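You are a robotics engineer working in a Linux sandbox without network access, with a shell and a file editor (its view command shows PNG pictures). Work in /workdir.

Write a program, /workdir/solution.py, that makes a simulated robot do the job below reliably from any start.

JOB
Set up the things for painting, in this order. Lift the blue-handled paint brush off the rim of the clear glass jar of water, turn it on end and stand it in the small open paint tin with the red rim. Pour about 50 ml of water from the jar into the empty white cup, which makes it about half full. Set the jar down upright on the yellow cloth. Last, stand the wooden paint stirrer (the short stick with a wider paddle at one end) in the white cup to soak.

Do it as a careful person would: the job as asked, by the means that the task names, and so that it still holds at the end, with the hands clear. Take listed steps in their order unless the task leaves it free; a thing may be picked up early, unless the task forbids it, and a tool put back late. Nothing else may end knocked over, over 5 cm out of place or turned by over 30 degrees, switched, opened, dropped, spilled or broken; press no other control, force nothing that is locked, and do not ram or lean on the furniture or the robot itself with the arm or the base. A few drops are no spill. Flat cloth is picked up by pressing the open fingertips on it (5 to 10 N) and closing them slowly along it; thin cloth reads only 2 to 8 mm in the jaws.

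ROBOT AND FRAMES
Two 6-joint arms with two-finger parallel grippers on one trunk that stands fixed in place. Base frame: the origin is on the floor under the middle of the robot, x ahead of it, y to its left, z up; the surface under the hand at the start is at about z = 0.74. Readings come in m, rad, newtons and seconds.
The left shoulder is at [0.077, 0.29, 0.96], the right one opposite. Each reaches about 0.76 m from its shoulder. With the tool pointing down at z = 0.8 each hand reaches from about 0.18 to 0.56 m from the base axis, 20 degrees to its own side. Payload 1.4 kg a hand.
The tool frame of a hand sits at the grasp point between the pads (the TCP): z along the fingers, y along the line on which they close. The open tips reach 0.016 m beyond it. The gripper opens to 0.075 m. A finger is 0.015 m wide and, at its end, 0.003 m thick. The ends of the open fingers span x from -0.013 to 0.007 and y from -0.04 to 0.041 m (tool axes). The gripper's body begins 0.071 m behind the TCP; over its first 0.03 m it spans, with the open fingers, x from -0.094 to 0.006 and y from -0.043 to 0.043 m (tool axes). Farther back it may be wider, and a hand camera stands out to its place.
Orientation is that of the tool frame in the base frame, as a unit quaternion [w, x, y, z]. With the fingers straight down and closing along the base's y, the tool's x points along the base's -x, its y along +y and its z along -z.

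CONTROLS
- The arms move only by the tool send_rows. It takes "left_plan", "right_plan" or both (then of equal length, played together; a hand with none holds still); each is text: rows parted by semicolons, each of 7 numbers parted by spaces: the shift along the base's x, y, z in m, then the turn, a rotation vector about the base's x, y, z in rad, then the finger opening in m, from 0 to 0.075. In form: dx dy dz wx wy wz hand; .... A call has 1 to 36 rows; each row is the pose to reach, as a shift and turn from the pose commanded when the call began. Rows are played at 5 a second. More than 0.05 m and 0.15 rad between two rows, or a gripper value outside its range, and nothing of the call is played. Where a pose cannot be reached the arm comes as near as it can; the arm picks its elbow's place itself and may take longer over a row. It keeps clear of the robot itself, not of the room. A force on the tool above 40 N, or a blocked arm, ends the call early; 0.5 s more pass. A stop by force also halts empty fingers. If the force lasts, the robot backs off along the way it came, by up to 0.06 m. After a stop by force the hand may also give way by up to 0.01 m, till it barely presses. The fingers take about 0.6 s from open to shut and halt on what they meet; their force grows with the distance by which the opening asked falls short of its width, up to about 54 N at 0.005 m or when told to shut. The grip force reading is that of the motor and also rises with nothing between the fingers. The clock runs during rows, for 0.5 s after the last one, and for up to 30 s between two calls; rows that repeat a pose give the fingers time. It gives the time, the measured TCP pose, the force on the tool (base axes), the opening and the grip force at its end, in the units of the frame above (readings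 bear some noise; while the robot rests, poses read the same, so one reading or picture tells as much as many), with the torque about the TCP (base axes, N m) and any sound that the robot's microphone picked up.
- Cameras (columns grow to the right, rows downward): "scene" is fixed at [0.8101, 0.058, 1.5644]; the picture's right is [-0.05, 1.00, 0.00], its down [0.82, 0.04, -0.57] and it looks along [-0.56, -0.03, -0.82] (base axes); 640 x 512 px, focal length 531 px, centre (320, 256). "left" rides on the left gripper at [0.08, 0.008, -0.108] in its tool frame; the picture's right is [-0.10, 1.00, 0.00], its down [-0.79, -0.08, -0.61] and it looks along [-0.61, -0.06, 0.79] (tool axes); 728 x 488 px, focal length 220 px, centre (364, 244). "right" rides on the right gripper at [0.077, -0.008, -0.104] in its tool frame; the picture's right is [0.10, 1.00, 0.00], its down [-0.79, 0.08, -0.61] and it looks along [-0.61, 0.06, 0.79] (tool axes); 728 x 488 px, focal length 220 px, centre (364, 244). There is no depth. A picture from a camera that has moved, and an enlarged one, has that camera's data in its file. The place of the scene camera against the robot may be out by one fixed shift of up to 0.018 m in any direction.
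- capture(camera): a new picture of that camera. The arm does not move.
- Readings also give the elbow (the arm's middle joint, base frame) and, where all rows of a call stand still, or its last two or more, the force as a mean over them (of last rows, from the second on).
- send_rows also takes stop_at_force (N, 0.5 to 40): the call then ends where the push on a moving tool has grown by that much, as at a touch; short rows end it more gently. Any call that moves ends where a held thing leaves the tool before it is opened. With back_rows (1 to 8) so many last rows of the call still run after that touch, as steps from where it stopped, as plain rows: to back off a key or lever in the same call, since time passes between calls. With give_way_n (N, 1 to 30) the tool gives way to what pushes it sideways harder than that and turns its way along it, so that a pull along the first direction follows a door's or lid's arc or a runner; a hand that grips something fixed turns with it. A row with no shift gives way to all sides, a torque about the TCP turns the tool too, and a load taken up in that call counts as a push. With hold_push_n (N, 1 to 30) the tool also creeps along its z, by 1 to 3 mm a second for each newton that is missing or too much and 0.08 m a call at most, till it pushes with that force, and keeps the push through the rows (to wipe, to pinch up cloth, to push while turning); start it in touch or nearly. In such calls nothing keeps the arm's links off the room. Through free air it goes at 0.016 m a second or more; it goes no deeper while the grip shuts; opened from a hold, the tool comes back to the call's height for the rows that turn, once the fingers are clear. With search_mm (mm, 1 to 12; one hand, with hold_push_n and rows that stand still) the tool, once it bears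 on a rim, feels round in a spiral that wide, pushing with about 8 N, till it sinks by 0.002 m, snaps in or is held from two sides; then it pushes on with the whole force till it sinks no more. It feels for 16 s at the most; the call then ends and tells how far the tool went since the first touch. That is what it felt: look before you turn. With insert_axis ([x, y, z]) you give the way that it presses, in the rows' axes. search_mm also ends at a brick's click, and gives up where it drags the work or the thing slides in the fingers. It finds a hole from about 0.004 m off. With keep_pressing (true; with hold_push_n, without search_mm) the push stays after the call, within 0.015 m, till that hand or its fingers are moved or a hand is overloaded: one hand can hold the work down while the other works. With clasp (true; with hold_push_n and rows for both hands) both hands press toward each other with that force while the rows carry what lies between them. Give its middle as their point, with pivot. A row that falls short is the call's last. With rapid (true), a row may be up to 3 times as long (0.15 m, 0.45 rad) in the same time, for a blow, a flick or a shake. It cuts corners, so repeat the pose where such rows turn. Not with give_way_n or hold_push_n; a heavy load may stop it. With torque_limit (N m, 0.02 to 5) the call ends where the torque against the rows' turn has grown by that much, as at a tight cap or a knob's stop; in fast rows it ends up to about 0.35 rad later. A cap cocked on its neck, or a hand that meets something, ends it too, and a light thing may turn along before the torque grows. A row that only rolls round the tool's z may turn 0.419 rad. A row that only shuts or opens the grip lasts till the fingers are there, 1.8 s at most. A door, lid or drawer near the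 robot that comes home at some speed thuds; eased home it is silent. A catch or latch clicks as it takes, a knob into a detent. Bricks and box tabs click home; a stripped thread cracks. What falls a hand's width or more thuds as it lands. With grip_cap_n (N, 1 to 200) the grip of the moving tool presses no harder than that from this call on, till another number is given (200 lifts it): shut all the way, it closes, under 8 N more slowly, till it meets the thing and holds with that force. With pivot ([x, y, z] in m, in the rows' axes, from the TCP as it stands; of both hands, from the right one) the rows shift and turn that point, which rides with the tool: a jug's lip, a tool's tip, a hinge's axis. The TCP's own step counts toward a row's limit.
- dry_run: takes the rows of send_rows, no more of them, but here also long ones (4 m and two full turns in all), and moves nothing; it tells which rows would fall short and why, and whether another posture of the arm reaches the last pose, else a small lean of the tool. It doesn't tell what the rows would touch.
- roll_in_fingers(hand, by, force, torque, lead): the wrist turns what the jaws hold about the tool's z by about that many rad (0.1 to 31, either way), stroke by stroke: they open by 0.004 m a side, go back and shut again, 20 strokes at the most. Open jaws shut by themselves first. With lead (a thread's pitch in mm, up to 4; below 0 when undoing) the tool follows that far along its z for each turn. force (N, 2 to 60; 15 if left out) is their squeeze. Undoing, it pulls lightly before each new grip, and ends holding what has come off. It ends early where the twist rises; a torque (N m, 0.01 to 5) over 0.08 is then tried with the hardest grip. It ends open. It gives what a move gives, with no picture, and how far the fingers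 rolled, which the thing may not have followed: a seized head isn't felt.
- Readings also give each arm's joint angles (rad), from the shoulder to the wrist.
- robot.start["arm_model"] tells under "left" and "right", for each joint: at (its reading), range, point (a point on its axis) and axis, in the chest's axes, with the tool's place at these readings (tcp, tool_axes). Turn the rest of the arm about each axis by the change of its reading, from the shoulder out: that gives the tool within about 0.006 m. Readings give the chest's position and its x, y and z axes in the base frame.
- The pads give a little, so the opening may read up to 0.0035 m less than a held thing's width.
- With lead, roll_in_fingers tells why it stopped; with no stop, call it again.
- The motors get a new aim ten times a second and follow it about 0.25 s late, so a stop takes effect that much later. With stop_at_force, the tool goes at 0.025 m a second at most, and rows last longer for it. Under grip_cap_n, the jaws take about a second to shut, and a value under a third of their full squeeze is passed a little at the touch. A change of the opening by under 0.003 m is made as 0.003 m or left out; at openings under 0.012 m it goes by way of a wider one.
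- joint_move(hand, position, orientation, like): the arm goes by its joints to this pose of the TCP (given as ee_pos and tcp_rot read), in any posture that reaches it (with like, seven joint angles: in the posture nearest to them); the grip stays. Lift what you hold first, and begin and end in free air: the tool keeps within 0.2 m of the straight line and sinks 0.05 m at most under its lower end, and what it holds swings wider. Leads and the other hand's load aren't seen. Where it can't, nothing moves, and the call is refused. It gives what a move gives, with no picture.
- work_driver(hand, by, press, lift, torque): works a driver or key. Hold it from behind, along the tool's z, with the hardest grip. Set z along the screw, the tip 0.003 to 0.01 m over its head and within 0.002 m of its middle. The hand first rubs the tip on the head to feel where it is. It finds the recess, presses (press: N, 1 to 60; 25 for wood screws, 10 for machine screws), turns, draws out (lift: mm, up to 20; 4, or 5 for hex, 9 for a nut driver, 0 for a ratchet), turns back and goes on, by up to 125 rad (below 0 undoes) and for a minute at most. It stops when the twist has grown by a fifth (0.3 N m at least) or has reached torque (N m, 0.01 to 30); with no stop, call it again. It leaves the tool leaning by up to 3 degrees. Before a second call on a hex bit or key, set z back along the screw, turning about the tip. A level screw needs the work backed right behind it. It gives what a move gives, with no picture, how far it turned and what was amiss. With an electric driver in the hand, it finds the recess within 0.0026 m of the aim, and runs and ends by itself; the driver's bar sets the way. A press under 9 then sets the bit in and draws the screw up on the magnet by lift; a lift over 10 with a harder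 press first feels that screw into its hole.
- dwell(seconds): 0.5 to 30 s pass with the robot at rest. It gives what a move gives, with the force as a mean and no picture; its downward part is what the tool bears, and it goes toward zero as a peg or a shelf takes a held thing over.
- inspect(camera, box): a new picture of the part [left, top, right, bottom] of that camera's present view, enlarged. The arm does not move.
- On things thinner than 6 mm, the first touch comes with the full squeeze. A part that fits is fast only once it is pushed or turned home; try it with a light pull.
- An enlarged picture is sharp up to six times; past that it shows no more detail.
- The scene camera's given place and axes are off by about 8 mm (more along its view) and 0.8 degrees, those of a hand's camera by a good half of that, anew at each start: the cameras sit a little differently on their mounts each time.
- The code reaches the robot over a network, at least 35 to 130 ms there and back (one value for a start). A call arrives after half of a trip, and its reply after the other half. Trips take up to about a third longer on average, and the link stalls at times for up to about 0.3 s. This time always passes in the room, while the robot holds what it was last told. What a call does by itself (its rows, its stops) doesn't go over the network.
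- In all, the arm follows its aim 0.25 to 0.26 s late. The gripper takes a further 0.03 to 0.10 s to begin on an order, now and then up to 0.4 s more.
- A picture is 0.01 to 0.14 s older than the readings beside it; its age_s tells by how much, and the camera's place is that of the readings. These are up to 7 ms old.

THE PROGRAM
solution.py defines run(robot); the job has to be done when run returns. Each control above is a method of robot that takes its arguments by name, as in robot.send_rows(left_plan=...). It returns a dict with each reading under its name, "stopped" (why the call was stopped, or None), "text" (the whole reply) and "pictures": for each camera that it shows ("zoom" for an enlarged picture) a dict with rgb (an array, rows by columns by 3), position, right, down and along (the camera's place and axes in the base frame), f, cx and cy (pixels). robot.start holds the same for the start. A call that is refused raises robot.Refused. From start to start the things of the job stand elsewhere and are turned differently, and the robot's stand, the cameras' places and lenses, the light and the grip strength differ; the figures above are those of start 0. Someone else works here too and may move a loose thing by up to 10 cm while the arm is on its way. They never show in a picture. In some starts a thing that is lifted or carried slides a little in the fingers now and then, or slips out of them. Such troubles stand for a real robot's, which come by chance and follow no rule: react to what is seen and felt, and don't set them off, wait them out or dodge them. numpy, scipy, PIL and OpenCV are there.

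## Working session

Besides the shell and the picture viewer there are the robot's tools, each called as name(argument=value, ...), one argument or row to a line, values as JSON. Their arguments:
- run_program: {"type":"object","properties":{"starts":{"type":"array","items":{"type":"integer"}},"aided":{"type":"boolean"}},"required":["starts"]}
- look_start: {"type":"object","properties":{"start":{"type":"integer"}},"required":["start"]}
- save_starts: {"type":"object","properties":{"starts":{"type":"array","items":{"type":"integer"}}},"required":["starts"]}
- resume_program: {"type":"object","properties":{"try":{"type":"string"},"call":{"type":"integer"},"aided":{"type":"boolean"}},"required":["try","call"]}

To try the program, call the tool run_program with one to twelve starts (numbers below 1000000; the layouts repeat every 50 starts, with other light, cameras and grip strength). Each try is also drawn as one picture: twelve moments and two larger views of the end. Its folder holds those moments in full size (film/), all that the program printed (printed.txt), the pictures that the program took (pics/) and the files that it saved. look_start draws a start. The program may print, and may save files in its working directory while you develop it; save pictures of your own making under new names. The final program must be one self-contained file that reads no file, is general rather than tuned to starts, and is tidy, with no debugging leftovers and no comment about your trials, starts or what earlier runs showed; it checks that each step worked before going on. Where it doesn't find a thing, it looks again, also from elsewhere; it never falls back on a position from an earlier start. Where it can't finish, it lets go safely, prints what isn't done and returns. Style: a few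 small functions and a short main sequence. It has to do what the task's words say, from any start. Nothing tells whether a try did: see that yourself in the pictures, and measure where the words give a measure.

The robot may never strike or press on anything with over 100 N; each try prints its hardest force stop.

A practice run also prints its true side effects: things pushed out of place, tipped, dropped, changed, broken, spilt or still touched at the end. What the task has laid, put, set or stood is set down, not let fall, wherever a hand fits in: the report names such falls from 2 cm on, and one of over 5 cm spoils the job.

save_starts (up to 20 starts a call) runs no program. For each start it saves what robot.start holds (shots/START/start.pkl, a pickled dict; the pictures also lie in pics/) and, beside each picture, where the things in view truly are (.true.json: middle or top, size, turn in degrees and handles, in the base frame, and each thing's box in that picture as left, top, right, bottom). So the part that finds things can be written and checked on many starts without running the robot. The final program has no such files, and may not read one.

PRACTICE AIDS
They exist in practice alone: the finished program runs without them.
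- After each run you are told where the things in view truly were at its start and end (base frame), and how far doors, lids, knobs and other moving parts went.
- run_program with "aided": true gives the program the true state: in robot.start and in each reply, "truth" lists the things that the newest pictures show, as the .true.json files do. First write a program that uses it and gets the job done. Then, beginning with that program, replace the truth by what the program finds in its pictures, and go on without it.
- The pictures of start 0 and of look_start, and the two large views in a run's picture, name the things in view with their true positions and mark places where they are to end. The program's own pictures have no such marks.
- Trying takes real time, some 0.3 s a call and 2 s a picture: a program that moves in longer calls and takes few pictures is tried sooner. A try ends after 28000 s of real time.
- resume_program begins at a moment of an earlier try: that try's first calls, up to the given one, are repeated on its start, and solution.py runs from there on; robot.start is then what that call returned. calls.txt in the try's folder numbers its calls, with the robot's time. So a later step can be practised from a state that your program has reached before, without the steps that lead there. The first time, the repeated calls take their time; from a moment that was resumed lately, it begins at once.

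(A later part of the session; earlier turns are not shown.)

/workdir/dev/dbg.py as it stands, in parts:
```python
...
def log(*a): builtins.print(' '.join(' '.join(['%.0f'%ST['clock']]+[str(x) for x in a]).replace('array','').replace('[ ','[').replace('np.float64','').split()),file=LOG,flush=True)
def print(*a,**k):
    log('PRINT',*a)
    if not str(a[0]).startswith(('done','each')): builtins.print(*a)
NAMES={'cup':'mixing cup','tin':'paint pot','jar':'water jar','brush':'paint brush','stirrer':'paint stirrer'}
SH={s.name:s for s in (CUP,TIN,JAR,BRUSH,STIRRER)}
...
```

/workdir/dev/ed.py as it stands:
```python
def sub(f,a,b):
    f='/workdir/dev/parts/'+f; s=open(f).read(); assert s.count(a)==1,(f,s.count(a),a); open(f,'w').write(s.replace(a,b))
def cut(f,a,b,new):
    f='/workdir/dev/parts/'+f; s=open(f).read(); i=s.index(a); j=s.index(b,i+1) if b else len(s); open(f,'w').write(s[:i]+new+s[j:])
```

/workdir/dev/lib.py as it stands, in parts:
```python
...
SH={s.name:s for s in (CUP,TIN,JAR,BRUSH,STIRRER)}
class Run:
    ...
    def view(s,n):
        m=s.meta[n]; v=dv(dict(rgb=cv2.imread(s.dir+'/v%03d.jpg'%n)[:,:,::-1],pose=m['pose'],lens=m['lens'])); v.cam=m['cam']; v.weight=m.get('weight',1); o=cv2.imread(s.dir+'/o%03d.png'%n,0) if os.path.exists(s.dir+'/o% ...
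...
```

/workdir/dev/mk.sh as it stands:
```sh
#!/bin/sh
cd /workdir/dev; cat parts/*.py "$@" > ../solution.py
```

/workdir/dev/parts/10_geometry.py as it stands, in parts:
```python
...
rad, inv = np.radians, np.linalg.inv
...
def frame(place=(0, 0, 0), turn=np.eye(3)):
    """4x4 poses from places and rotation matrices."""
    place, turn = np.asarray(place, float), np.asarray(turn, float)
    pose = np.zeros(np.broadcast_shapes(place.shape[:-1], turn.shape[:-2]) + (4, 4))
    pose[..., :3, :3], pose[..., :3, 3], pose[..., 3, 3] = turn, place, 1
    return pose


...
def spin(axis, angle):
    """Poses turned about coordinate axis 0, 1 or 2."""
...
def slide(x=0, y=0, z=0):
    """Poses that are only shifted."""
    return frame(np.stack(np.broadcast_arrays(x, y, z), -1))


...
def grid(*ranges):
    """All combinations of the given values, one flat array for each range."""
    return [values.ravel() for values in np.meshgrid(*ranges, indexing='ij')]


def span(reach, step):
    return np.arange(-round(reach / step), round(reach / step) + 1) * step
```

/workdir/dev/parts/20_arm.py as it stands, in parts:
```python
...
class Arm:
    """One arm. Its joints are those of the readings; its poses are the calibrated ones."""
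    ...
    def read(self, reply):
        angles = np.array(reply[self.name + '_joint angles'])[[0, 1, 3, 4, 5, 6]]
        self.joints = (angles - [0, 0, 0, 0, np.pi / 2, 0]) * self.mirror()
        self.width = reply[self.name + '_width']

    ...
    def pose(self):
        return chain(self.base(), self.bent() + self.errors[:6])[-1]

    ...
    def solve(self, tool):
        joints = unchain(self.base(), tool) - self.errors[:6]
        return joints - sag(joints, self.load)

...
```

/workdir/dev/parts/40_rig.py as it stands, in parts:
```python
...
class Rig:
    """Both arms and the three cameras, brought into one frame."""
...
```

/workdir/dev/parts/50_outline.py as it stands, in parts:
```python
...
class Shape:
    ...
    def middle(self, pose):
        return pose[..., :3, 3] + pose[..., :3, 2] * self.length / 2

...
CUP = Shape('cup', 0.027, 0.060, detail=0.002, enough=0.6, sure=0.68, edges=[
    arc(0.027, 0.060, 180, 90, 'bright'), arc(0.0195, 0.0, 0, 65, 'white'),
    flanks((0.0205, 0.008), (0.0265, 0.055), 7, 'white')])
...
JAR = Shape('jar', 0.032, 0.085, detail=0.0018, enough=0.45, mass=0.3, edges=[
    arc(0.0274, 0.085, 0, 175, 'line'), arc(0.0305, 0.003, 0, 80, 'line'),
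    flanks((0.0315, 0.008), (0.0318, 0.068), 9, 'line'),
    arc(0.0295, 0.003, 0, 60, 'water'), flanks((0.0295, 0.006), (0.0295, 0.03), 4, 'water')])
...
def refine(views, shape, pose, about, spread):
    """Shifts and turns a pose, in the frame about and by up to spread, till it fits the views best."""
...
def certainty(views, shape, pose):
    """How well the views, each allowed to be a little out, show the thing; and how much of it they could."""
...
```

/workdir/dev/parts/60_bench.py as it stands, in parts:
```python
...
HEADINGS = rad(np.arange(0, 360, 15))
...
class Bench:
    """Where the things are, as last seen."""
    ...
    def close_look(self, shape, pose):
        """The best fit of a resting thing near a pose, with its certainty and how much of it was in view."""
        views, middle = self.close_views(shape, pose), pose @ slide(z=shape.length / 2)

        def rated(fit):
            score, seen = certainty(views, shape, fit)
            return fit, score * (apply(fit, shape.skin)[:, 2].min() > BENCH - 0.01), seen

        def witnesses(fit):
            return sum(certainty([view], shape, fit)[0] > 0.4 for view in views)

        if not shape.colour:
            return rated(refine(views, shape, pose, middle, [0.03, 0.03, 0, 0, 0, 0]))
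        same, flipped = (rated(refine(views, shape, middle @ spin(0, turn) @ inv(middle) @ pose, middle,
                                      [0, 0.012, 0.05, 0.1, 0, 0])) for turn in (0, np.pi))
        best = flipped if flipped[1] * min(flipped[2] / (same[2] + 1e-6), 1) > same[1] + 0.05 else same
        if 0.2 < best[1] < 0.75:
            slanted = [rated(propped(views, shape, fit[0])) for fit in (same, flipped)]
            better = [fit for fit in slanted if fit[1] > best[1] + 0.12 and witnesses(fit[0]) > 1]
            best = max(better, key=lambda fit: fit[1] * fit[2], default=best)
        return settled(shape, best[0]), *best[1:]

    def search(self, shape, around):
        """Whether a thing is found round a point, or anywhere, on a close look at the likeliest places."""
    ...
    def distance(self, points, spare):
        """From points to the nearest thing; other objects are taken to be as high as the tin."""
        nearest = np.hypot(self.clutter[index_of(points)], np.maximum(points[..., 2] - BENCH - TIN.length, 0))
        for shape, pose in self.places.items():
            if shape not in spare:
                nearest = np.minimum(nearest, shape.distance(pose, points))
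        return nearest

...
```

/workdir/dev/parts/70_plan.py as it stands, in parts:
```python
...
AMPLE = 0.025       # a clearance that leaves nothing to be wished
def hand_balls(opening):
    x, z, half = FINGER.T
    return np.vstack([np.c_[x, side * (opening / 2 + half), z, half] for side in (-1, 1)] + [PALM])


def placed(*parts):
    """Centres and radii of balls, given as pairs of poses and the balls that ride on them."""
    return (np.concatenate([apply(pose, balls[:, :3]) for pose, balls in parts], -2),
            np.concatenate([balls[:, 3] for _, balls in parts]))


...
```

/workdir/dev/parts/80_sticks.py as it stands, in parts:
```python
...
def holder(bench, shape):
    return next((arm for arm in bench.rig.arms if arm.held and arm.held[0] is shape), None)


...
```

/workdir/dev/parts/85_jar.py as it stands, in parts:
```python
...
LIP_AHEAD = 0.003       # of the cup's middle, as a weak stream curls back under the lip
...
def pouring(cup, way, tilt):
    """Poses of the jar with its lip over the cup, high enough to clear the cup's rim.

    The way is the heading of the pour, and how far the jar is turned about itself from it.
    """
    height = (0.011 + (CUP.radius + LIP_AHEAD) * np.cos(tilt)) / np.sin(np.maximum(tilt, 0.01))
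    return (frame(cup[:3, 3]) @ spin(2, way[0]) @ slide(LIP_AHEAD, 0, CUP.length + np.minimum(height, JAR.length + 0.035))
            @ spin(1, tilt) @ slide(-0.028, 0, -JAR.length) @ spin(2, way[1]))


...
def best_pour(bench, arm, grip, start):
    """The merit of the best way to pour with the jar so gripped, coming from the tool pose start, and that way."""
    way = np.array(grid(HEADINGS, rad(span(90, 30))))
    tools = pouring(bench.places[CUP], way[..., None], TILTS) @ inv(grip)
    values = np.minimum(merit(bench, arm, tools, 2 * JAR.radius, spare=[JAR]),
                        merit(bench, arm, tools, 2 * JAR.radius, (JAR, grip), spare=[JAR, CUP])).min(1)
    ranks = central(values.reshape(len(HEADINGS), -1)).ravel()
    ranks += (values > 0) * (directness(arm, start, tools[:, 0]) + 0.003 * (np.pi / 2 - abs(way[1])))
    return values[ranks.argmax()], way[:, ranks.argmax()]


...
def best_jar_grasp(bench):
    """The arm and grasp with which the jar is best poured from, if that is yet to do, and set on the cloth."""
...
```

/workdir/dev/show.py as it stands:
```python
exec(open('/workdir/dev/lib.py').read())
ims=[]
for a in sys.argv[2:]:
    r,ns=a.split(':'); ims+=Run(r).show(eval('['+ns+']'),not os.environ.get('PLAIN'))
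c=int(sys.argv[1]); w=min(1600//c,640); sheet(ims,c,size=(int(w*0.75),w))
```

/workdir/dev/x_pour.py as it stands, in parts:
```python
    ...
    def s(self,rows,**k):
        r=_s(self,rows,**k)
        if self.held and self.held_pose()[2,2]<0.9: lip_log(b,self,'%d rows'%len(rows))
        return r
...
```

```bash
cd /workdir/runs; grep -n "fit cup\|LIP\|travel\|touch_down\|reach" 065_start48/log.txt | cut -c1-150 | sed -n '14,44p'; echo; grep -n -B9 -A7 "PRINT the tin" 065_start90/log.txt | cut -c1-150
```

```text
81:202 travel #170 ('left', ([-11.9, 38.6, 97.6, 14.9, 43.9, 50.1])) (9s)
83:207 reach #176 ((0.0036724198602662854), 'left', ([1.2, -2.2, 2.7]), 'w74.9') (7s)
85:211 reach #182 ((0.002975401234452245), 'left', ([1.8, -1.4, 1.9]), 'w74.9') (8s)
89:215 fit cup v134 0.83/1.5 (s77/5 l0/0 r97/10) d [-0.4 -0.5 0. ] 0 tilt 0 err [9.9 0.6 0. ] 0 0.74
90:226 travel #189 ('left', ([-50.1, 49.1, 70.2, 14.2, -29.8, -21.2])) (24s)
91:226 fit cup v137 0.91/2.4 (s96/8 l85/8 r96/7) d [0.1 0.6 0. ] 0 tilt 0 err [10. 1.1 0. ] 0 0.74
97:236 LIP 23 rows tilt 47.8 47 est [4. 4.4 41. ] true [2.5 8.7 41.8]
100:236 LIP checked tilt 47.8 47 est [2.9 5.7 43.3] true [2.5 8.7 41.8]
102:236 fit cup v152 0.92/1.3 (s94/4 l90/5 r90/4) d [0.7 -1.2 0. ] 0 tilt 0 err [10.7 -0. 0. ] 0 0.74
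103:241 LIP 4 rows tilt 49.0 48 est [1.1 -2.1 43.1] true [0.9 0.5 40.8]
104:246 LIP 26 rows tilt 43.0 42 est [1.1 -0.3 42.4] true [-5.7 -1. 41. ]
111:266 travel #224 ('left', ([-9.1, 49.6, 84. , -5.1, -7.9, -7.3])) (16s)
116:273 reach #233 ((0.0012816595228240355), 'left', ([-0.5, 1.1, 0.4]), 'w62.2') (15s)
117:275 touch_down #235 (True, ([663.8, 227.5, 748. ])) (8s)
125:285 fit cup v176 0.95/3.0 (s96/10 l91/10 r97/10) d [3.7 8.3 0. ] 0 tilt 0 err [10.3 1.2 0. ] 0 0.74
131:294 travel #252 ('right', ([17.9, 52.8, 60.4, 59.2, 18.5, 57.6])) (9s)
134:298 reach #258 ((0.004539162238838234), 'right', ([1.1, 0.1, 4.4]), 'w33.6') (7s)
138:298 fit cup v188 0.85/3.0 (s97/10 l93/10 r71/10) d [0.4 -0.4 0. ] 0 tilt 0 err [10.7 0.8 0. ] 0 0.74
152:314 travel #283 ('right', ([20.6, 56.6, 53.2, 56.5, 12.9, 35.3])) (10s)
155:316 reach #287 ((0.0012232272304203828), 'right', ([-1. , 0.1, -0.6]), 'w33.6') (4s)
158:320 reach #291 ((0.0019241399548107485), 'right', ([0.9, -1.3, 1. ]), 'w33.6') (6s)
160:324 touch_down #295 (True, ([579.6, -132.5, 756.2])) (6s)
164:342 travel #300 ('right', ([39.4, 50.8, 66.6, 57.3, 55.8, -99.9])) (26s)
169:342 fit cup v218 0.92/1.6 (s93/5 l91/10 r72/0) d [-0.3 1. 0. ] 0 tilt 0 err [10.4 1.8 0. ] 0 0.74
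170:348 reach #309 ((0.005755562893922896), 'right', ([0.2, 0.8, 5.7]), 'w6.5') (7s)
175:348 fit cup v224 0.93/1.4 (s95/3 l91/10 r95/0) d [0.1 -1.2 0. ] 0 tilt 0 err [10.5 0.6 0. ] 0 0.74
176:353 reach #317 ((0.0012577037482557432), 'right', ([-0.5, 1.2, 0.1]), 'w6.5') (5s)
177:363 touch_down #324 (True, ([521.1, -84.4, 744.8])) (13s)
180:376 fit cup v227 0.91/2.9 (s93/9 l84/10 r92/9) d [0.6 -0.5 0. ] 0 tilt 0 err [11.1 0.1 0. ] 0 0.74
187:376 fit cup v239 0.90/2.9 (s90/10 l84/10 r95/9) d [0. 0. 0.] 0 tilt 0 err [11.2 0.2 0. ] 0 0.74

62-173 fit brush v102 0.54/0.6 (s33/0 l85/2 r2/4) d [0.3 -1. -0.2] 0 tilt 0 err [3.6 -1.2 0.7] 90 0.803
63-173 fit brush v102 0.64/0.7 (s51/0 l81/2 r37/4) d [2. 2.3 -9. ] 0 tilt 0 err [5.3 2.1 -8.1] 90 0.803
64-173 fit brush v102 0.57/1.0 (s35/0 l61/8 r18/2) d [24.5 42.9 19.1] 21 tilt 21 err [13.3 17.9 14.5] 90 0.803
65-173 fit brush v102 0.53/1.0 (s5/2 l71/7 r7/1) d [21.9 36.9 36.8] 21 tilt 21 err [10.6 11.7 32.2] 90 0.803
66-173 fit tin v105 0.43/1.8 (s66/6 l8/2 r0/10) d [-4.4 -28.8 0. ] 0 tilt 0 err [-3.8 -33. -0.5] 0 0.74
67-173 fit tin v111 0.43/1.8 (s66/6 l7/2 r0/10) d [ 4. -27. 0.] 0 tilt 0 err [-4. -33. -0.5] 0 0.74
68-173 fit tin v114 0.09/2.1 (s12/10 l1/1 r3/10) d [-5.5 1.8 0. ] 0 tilt 0 err [-31.5 -76.2 -0.5] 0 0.74
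69-173 fit tin v117 0.08/2.1 (s9/10 l0/1 r5/10) d [-26. -5. 0.] 0 tilt 0 err [-8.5 -84.5 -0.5] 0 0.74
70-173 fit tin v120 0.06/3.0 (s9/10 l2/10 r2/10) d [-23.1 1. 0. ] 0 tilt 0 err [94.9 -23. -0.5] 0 0.74
71:173 PRINT the tin is not where it was; trying again
72-173 fit tin v123 0.44/1.8 (s67/6 l1/1 r1/10) d [-4.5 -28.9 0. ] 0 tilt 0 err [-3.9 -33.1 -0.5] 0 0.74
73-173 fit tin v129 0.43/1.8 (s66/6 l2/2 r0/10) d [ 4.2 -26.9 0. ] 0 tilt 0 err [-3.8 -32.9 -0.5] 0 0.74
74-173 fit tin v132 0.09/2.1 (s11/10 l1/1 r2/10) d [10.7 -7.2 0. ] 0 tilt 0 err [-22.8 -80.7 -0.5] 0 0.74
75-173 fit tin v135 0.10/2.1 (s12/10 l2/1 r2/10) d [-33.9 6.2 0. ] 0 tilt 0 err [-31.4 -76.3 -0.5] 0 0.74
76-173 fit tin v138 0.06/3.0 (s9/10 l2/10 r2/10) d [-22.9 1.6 0. ] 0 tilt 0 err [95.1 -22.4 -0.5] 0 0.74
77-173 fit tin v144 0.43/1.8 (s66/6 l1/2 r0/10) d [ 2.6 -28.6 0. ] 0 tilt 0 err [-3.9 -33.1 -0.5] 0 0.74
78-173 fit tin v147 0.08/1.6 (s9/10 r1/6) d [0.4 0.1 0. ] 0 tilt 0 err [212.9 -379.4 -0.5] 0 0.74
```

```bash
cd /workdir/runs; grep -n "fit tin\|travel\|PRINT\|reach\|touch" 065_start90/log.txt | cut -c1-140 | sed -n '1,36p' | awk 'NR<=9 || NR>=20'; cd ../dev; python3 show.py 4 '065_start90:102,103,104,105,106,107,123,125'
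```

```text
2:87 fit tin v22 0.99/3.0 (s100/10 l99/10 r97/10) d [2.2 -0.8 0. ] 0 tilt 0 err [0.2 -3.8 -0.5] 0 0.74
3:87 fit tin v25 0.08/3.0 (s10/10 l4/10 r2/10) d [1.2 -0.2 0. ] 0 tilt 0 err [-98.3 -385.7 -0.5] 0 0.74
4:87 fit tin v28 0.30/3.0 (s44/10 l3/10 r-0/10) d [4.5 21. 0. ] 0 tilt 0 err [-3.5 -33. -0.5] 0 0.74
5:87 fit tin v31 0.10/3.0 (s11/10 l7/10 r10/10) d [2.5 22.5 0. ] 0 tilt 0 err [ 69.5 -376.5 -0.5] 0 0.74
37:87 fit tin v84 0.99/3.0 (s100/10 l99/10 r97/10) d [0.1 0.1 0. ] 0 tilt 0 err [0.3 -3.7 -0.5] 0 0.74
41:142 travel #111 ('left', ([-21. , 45.7, 59.5, 61.8, 29.5, 69.6])) (6s)
46:147 reach #117 ((0.0028842740909638146), 'left', ([2.1, -1.9, -0.5]), 'w33.8') (7s)
51:152 reach #122 ((0.0011714665092262054), 'left', ([-1. , 0.4, 0.4]), 'w33.8') (7s)
55:169 travel #126 ('left', ([-30.1, 43.5, 74.9, 61.3, -58.7, 93.9])) (25s)
74:173 fit tin v132 0.09/2.1 (s11/10 l1/1 r2/10) d [10.7 -7.2 0. ] 0 tilt 0 err [-22.8 -80.7 -0.5] 0 0.74
75:173 fit tin v135 0.10/2.1 (s12/10 l2/1 r2/10) d [-33.9 6.2 0. ] 0 tilt 0 err [-31.4 -76.3 -0.5] 0 0.74
76:173 fit tin v138 0.06/3.0 (s9/10 l2/10 r2/10) d [-22.9 1.6 0. ] 0 tilt 0 err [95.1 -22.4 -0.5] 0 0.74
77:173 fit tin v144 0.43/1.8 (s66/6 l1/2 r0/10) d [ 2.6 -28.6 0. ] 0 tilt 0 err [-3.9 -33.1 -0.5] 0 0.74
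78:173 fit tin v147 0.08/1.6 (s9/10 r1/6) d [0.4 0.1 0. ] 0 tilt 0 err [212.9 -379.4 -0.5] 0 0.74
79:173 fit tin v149 0.08/2.1 (s10/10 l0/1 r5/10) d [23.3 -8.2 0. ] 0 tilt 0 err [-7.2 -84.7 -0.5] 0 0.74
80:173 fit tin v152 0.08/2.1 (s10/10 l0/1 r5/10) d [-21.9 -2.3 0. ] 0 tilt 0 err [-7.4 -84.8 -0.5] 0 0.74
81:192 fit tin v155 0.92/2.0 (s100/10 l2/0 r67/10) d [0. 0.4 0. ] 0 tilt 0 err [0.6 -3.8 -0.5] 0 0.74
82:194 travel #191 ('left', ([-30.6, 42.5, 74. , 63.7, -59.4, 93.4])) (4s)
87:194 fit tin v161 0.86/1.7 (s96/6 l84/1 r62/10) d [-0. -0.4 0. ] 0 tilt 0 err [0.6 -4.2 -0.5] 0 0.74
88:198 reach #198 ((0.0012382855999773994), 'left', ([-0.8, 0.8, -0.5]), 'w8.4') (3s)
93:198 fit tin v167 0.41/1.9 (s61/7 l4/2 r0/10) d [-4.4 -28.7 0. ] 0 tilt 0 err [-3.8 -32.9 -0.5] 0 0.74
94:198 fit tin v173 0.41/1.9 (s60/7 l3/2 r1/10) d [ 2.7 -28.5 0. ] 0 tilt 0 err [-3.8 -33. -0.5] 0 0.74
95:198 fit tin v176 0.73/1.2 (s37/2 l98/0 r98/10) d [-35.6 -31.4 0. ] 0 tilt 0 err [-7.6 -4.4 -0.5] 0 0.74
96:198 fit tin v179 0.41/1.9 (s60/7 l5/2 r1/10) d [2.7 19.7 0. ] 0 tilt 0 err [-3.8 -32.8 -0.5] 0 0.74
97:198 fit tin v182 0.09/2.1 (s12/10 l2/1 r2/10) d [8.2 -5.9 0. ] 0 tilt 0 err [-31.3 -76.4 -0.5] 0 0.74
98:208 reach #222 ((0.0039008992754200477), 'left', ([-0.9, 0.4, -3.8]), 'w8.4') (9s)
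```

View /workdir/dev/m0.png

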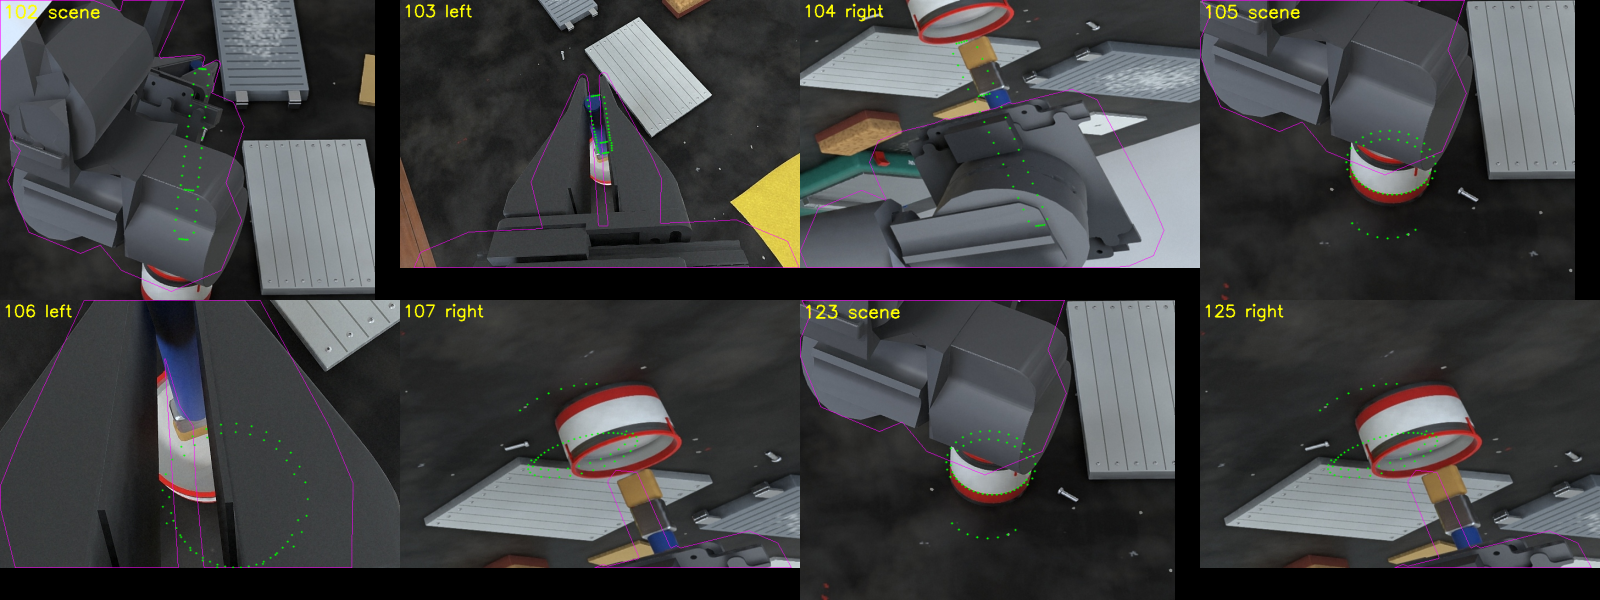

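```bash
cd /workdir/dev; export OMP_NUM_THREADS=1; cat > nf.py <<'E'
exec(open('/workdir/dev/lib.py').read())
n=0
for d in sorted(glob.glob('/workdir/runs/'+sys.argv[1])):
    r=Run(d.split('/')[-1]); offs={}
    for f in r.fits:
        sh=SH[f['shape']]
        if sh.colour or list(f['spread'])!=[0.03,0.03,0,0,0,0] or not f.get('truth'): continue
        t=np.array(f['truth']['centre']); e=lambda p:(sh.middle(p)-t)[:2]*1e3
        if f['each'][0]>0.85 and f['seen']>2.5: offs.setdefault(sh.name,e(f['pose'])); continue
        if sh.name not in offs or np.linalg.norm(e(f['prior'])-offs[sh.name])>110: continue
        V=[r.view(k) for k in f['views']]; near=refine(V,sh,f['prior'],f['about'],[0.005,0.005,0,0,0,0]); a=certainty(V,sh,near); b=certainty(V,sh,f['pose']); n+=1
        E=[np.linalg.norm(e(p)-offs[sh.name]) for p in (f['prior'],near,f['pose'])]
        if max(a[0],b[0])>0.4 and np.linalg.norm(e(near)-e(f['pose']))>3: print(d[-8:],sh.name,f['views'][0],'prior %.0f near %.0f (%.2f/%.1f) wide %.0f (%.2f/%.1f)'%(E[0],E[1],*a,E[2],*b), 'NEAR' if a[0]>b[0] else '',flush=True)
print(n)
E
(python3 nf.py '06[05]_*' > a.txt 2>&1 & python3 nf.py '04[25]_*' > b.txt 2>&1; wait); cat a.txt b.txt | grep -c .; cat a.txt b.txt | grep "NEAR\|^[0-9]*$"; cat a.txt b.txt | grep -v NEAR | awk '{split($9,a,"/"); if (substr(a[1],2)+0>0.4 || $10>8) print}' | head -20
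```

```text
13
_start90 tin 105 prior 1 near 6 (0.86/1.2) wide 29 (0.43/1.8) NEAR
_start90 tin 111 prior 8 near 6 (0.87/1.2) wide 29 (0.43/1.8) NEAR
_start90 tin 123 prior 1 near 7 (0.78/1.2) wide 30 (0.44/1.8) NEAR
_start90 tin 129 prior 8 near 7 (0.76/1.2) wide 29 (0.43/1.8) NEAR
_start90 tin 144 prior 7 near 8 (0.74/1.2) wide 30 (0.43/1.8) NEAR
_start90 tin 167 prior 1 near 6 (0.75/1.3) wide 29 (0.41/1.9) NEAR
_start90 tin 173 prior 7 near 8 (0.72/1.2) wide 30 (0.41/1.9) NEAR
148
135
_start90 tin 179 prior 49 near 49 (0.09/2.2) wide 29 (0.41/1.9) 
```

```bash
cd /workdir/dev; export OMP_NUM_THREADS=1; cat > pc.py <<'E'
exec(open('/workdir/dev/lib.py').read())
import re
def load(f):
    c=pickle.load(open(f,'rb')); r=Rig.__new__(Rig); r.__dict__.update(c['rig']); r.arms=[]
    for a in c['arms']:
        x=Arm.__new__(Arm); x.__dict__.update(a); x.held=x.held and (SH[x.held[0]],x.held[1]); r.arms.append(x)
    b=Bench(r); b.__dict__.update(c['bench']); b.places={SH[k]:p for k,p in c['places'].items()}; return b
if __name__=='__main__':
  for d in sorted(glob.glob('/workdir/runs/0[46][0-5]_*')):
    if not os.path.exists(d+'/log.txt'): continue
    L=open(d+'/log.txt').read(); m=re.search(r'CHECKPOINT holding jar (\d+)',L); lips=re.findall(r'LIP (\d+) rows.*est \[(.*?)\] true \[(.*?)\]',L); st=re.search(r'stroke #\d+ \((.*)\) \(',L)
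    if not m or len(lips)<3: continue
    b=load(d+'/ck%s.pkl'%m[1]); a=holder(b,JAR); v,way=best_pour(b,a,a.held[1],a.pose())
    T=pouring(b.places[CUP],way,rad(np.arange(40,86,5))); tools=T@inv(a.held[1]); hb=hand_balls(2*JAR.radius); c,r=placed((tools,hb)); gapc=(CUP.distance(b.places[CUP],c)-r).min(-1)
    dl=[np.array(l[2].split(),float)-np.array(l[1].split(),float) for l in lips]
    print(d[-8:],'v %.0f'%(v*1e3),'turn %.0f'%np.degrees(way[1]),'fing@65,75 %.0f %.0f'%(gapc[5]*1e3,gapc[7]*1e3),'moved',np.round(dl[-1]-dl[-2])[:2],'dz %.0f'%dl[-2][2],re.findall(r'\[(.*)\]',st[1])[0])
E
python3 pc.py | sort -k3 -n | awk 'NR<=14 || NR%4==0'
```

```text
_start98 v 1 turn 60 fing@65,75 1 3 moved [-1. -0.] dz 0 48.1, 70.5
_start48 v 2 turn -60 fing@65,75 4 5 moved [-7. -3.] dz -2 48.6, 71. 
start187 v 8 turn 30 fing@65,75 8 9 moved [-1.  1.] dz -1 48.6, 71. 
start137 v 9 turn 30 fing@65,75 9 11 moved [-0.  1.] dz 1 48.6, 71. 
start104 v 11 turn -30 fing@65,75 12 12 moved [ 1. -1.] dz -2 48.6, 71. 
start108 v 11 turn 0 fing@65,75 30 27 moved [-0. -0.] dz -0 48.1, 70.5
start134 v 11 turn -30 fing@65,75 13 12 moved [-0.  1.] dz -1 48.6, 71. 
start126 v 12 turn 0 fing@65,75 30 30 moved [1. 0.] dz 0 48.6, 71. 
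start125 v 13 turn 30 fing@65,75 15 13 moved [0. 0.] dz 1 48.6, 71. 
start129 v 13 turn 0 fing@65,75 27 27 moved [-2.  0.] dz -0 48.6, 71. 
start179 v 13 turn -30 fing@65,75 14 16 moved [ 1. -0.] dz -2 48.6, 71. 
start103 v 15 turn 0 fing@65,75 29 30 moved [-0.  0.] dz 1 48.6, 71. 
start119 v 17 turn 0 fing@65,75 28 29 moved [1. 1.] dz 0 48.1, 70.5
start139 v 17 turn 0 fing@65,75 27 28 moved [ 0. -1.] dz 1 48.6, 71. 
start123 v 19 turn 0 fing@65,75 29 29 moved [1. 0.] dz -2 48.1, 70.5
start118 v 23 turn 0 fing@65,75 26 26 moved [0. 0.] dz 0 48.1, 70.5
_start97 v 25 turn 0 fing@65,75 25 25 moved [0. 1.] dz -2 48.6, 71. 
start105 v 25 turn 0 fing@65,75 27 28 moved [2. 0.] dz -1 48.6, 71. 
start109 v 25 turn 0 fing@65,75 24 24 moved [-0.  1.] dz -0 48.1, 70.5
start128 v 25 turn 0 fing@65,75 25 25 moved [1. 0.] dz 1 48.6, 71. 
start136 v 25 turn 0 fing@65,75 31 31 moved [ 1. -0.] dz -0 48.6, 71. 
```

```bash
cd /workdir/dev; export OMP_NUM_THREADS=1; python3 - <<'E'
from ed import *
sub('60_bench.py','''            return rated(refine(views, shape, pose, middle, [0.03, 0.03, 0, 0, 0, 0]))
''','''            return max((rated(refine(views, shape, pose, middle, [reach, reach, 0, 0, 0, 0])) for reach in (0.005, 0.03)),
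                       key=lambda fit: fit[1])
''')
sub('85_jar.py','''    The way is the heading of the pour, and how far the jar is turned about itself from it.
''','''    The way is the heading of the pour, how far the jar is turned about itself from it, and a further
    height for when a finger would come too near the rim.
''')
sub('85_jar.py','''    return (frame(cup[:3, 3]) @ spin(2, way[0]) @ slide(LIP_AHEAD, 0, CUP.length + np.minimum(height, JAR.length + 0.035))
''','''    height = np.minimum(height + way[2], JAR.length + 0.035)
    return (frame(cup[:3, 3]) @ spin(2, way[0]) @ slide(LIP_AHEAD, 0, CUP.length + height)
''')
sub('85_jar.py',"way = np.array(grid(HEADINGS, rad(span(90, 30))))","way = np.array(grid(HEADINGS, rad(span(90, 30)), [0, 0.008]))")
sub('85_jar.py','''spare=[JAR, CUP])).min(1)
''','''spare=[JAR, CUP])).min(1)
    values = np.minimum(values, np.where(way[2] > 0, 0.008, AMPLE))
''')
E
sed -i "s/'turn %.0f'%np.degrees(way\[1\])/'turn %.0f lift %.0f'%(np.degrees(way[1]),way[2]*1e3)/" pc.py; python3 pc.py | sort -k3 -n | awk 'NR<=8 || /lift 8/' | cut -c1-60
cat > pc2.py <<'E'
exec(open('/workdir/dev/pc.py').read().split("if __name__")[0])
for d in ['065_start48','065_start98','065_start187','065_start179','065_start90','060_start137','060_start134']:
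    d='/workdir/runs/'+d; L=open(d+'/log.txt').read(); m=re.search(r'CHECKPOINT step (\d+)',L); b=load(d+'/ck%s.pkl'%m[1]); t=time.time()
    a,g=best_jar_grasp(b); v,way=best_pour(b,a,inv(g)@b.places[JAR],g)
    print(d[-8:],a.name,np.degrees(a.solve(g)).round(),'%.0f'%(v*1e3),np.degrees(way[:2]),way[2],'%.1fs'%(time.time()-t),'| was',re.search(r'best_jar_grasp #\d+ (.*)',L)[1][:62])
E
python3 pc2.py
```

```text
_start48 v 8 turn -60 lift 8 fing@65,75 10 11 moved [-7. -3.
_start98 v 8 turn 60 lift 8 fing@65,75 8 9 moved [-1. -0.] d
start187 v 8 turn 30 lift 0 fing@65,75 8 9 moved [-1.  1.] d
start137 v 9 turn 30 lift 0 fing@65,75 9 11 moved [-0.  1.] 
start104 v 11 turn -30 lift 0 fing@65,75 12 12 moved [ 1. -1
start108 v 11 turn 0 lift 0 fing@65,75 30 27 moved [-0. -0.]
start134 v 11 turn -30 lift 0 fing@65,75 13 12 moved [-0.  1
start126 v 12 turn 0 lift 0 fing@65,75 30 30 moved [1. 0.] d
_start48 left [-19.  50.  92.   4.  41.  42.] 8 [ 45. -60.] 0.008 1.6s | was ('left', ([-18.7, 49.6, 91.7, 4.3, 40.5, 41.8]), 'down 37') (1
_start98 left [-19.  49.  92.   4.  40.  41.] 8 [ 45. -60.] 0.008 1.6s | was ('left', ([-18.8, 49. , 92.3, 4.1, 40.2, 41.5]), 'down 37') (2
start187 left [-26.  50.  92.  -6.  41.  37.] 8 [ 45. -60.] 0.008 1.9s | was ('right', ([32.6, 44.9, 112.3, -36.1, 3.9, 2.5]), 'down 31') (
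start179 right [ 33.  43. 114. -39.   3.   2.] 14 [300.   0.] 0.0 1.6s | was ('right', ([29.1, 43.1, 108. , -25.6, -12.3, -9.3]), 'down 37'
_start90 right [ 39.  43. 106. -15.  30.  30.] 25 [90.  0.] 0.0 2.0s | was ('right', ([38.5, 43.5, 105.4, -15. , 29.9, 30.1]), 'down 37')
start137 left [-25.  49.  92.  -6.  42.  38.] 8 [ 45. -60.] 0.008 2.1s | was ('right', ([32.7, 44.3, 112.7, -36.1, 4.2, 2.4]), 'down 31') (
start134 left [-35.  36. 110.  11. -39. -56.] 10 [ 45. -30.] 0.0 1.8s | was ('left', ([-34.8, 36.1, 110.5, 10.8, -38.5, -56.2]), 'down 45'
```

```bash
cd /workdir/dev; export OMP_NUM_THREADS=1; python3 - <<'E'
from ed import *
sub('85_jar.py','''    values = np.minimum(values, np.where(way[2] > 0, 0.008, AMPLE))
''','''    values[way[2] > 0] /= 2     # a lower lip aims better
''')
E
python3 pc.py | sort -k3 -n | awk 'NR<=4 || /lift 8/' | cut -c1-60; python3 pc2.py | cut -c1-125; cp -r parts parts_bak11; ./mk.sh dbg.py
```

```text
_start98 v 4 turn 60 lift 8 fing@65,75 8 9 moved [-1. -0.] d
_start48 v 5 turn -60 lift 8 fing@65,75 10 11 moved [-7. -3.
start187 v 8 turn 30 lift 0 fing@65,75 8 9 moved [-1.  1.] d
start137 v 9 turn 30 lift 0 fing@65,75 9 11 moved [-0.  1.] 
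_start48 left [-19.  50.  92.   4.  41.  42.] 4 [ 45. -60.] 0.008 1.7s | was ('left', ([-18.7, 49.6, 91.7, 4.3, 40.5, 41.8]),
_start98 left [-19.  49.  92.   4.  40.  41.] 4 [ 45. -60.] 0.008 1.7s | was ('left', ([-18.8, 49. , 92.3, 4.1, 40.2, 41.5]),
start187 right [ 33.  45. 113. -36.   4.   3.] 9 [105. -30.] 0.0 2.2s | was ('right', ([32.6, 44.9, 112.3, -36.1, 3.9, 2.5]),
start179 right [ 33.  43. 114. -39.   3.   2.] 14 [300.   0.] 0.0 1.8s | was ('right', ([29.1, 43.1, 108. , -25.6, -12.3, -9.
_start90 right [ 39.  43. 106. -15.  30.  30.] 25 [90.  0.] 0.0 2.0s | was ('right', ([38.5, 43.5, 105.4, -15. , 29.9, 30.1])
start137 right [ 33.  44. 113. -36.   4.   3.] 9 [105. -30.] 0.0 2.2s | was ('right', ([32.7, 44.3, 112.7, -36.1, 4.2, 2.4]),
start134 left [-35.  36. 110.  11. -39. -56.] 10 [ 45. -30.] 0.0 1.8s | was ('left', ([-34.8, 36.1, 110.5, 10.8, -38.5, -56.2
```

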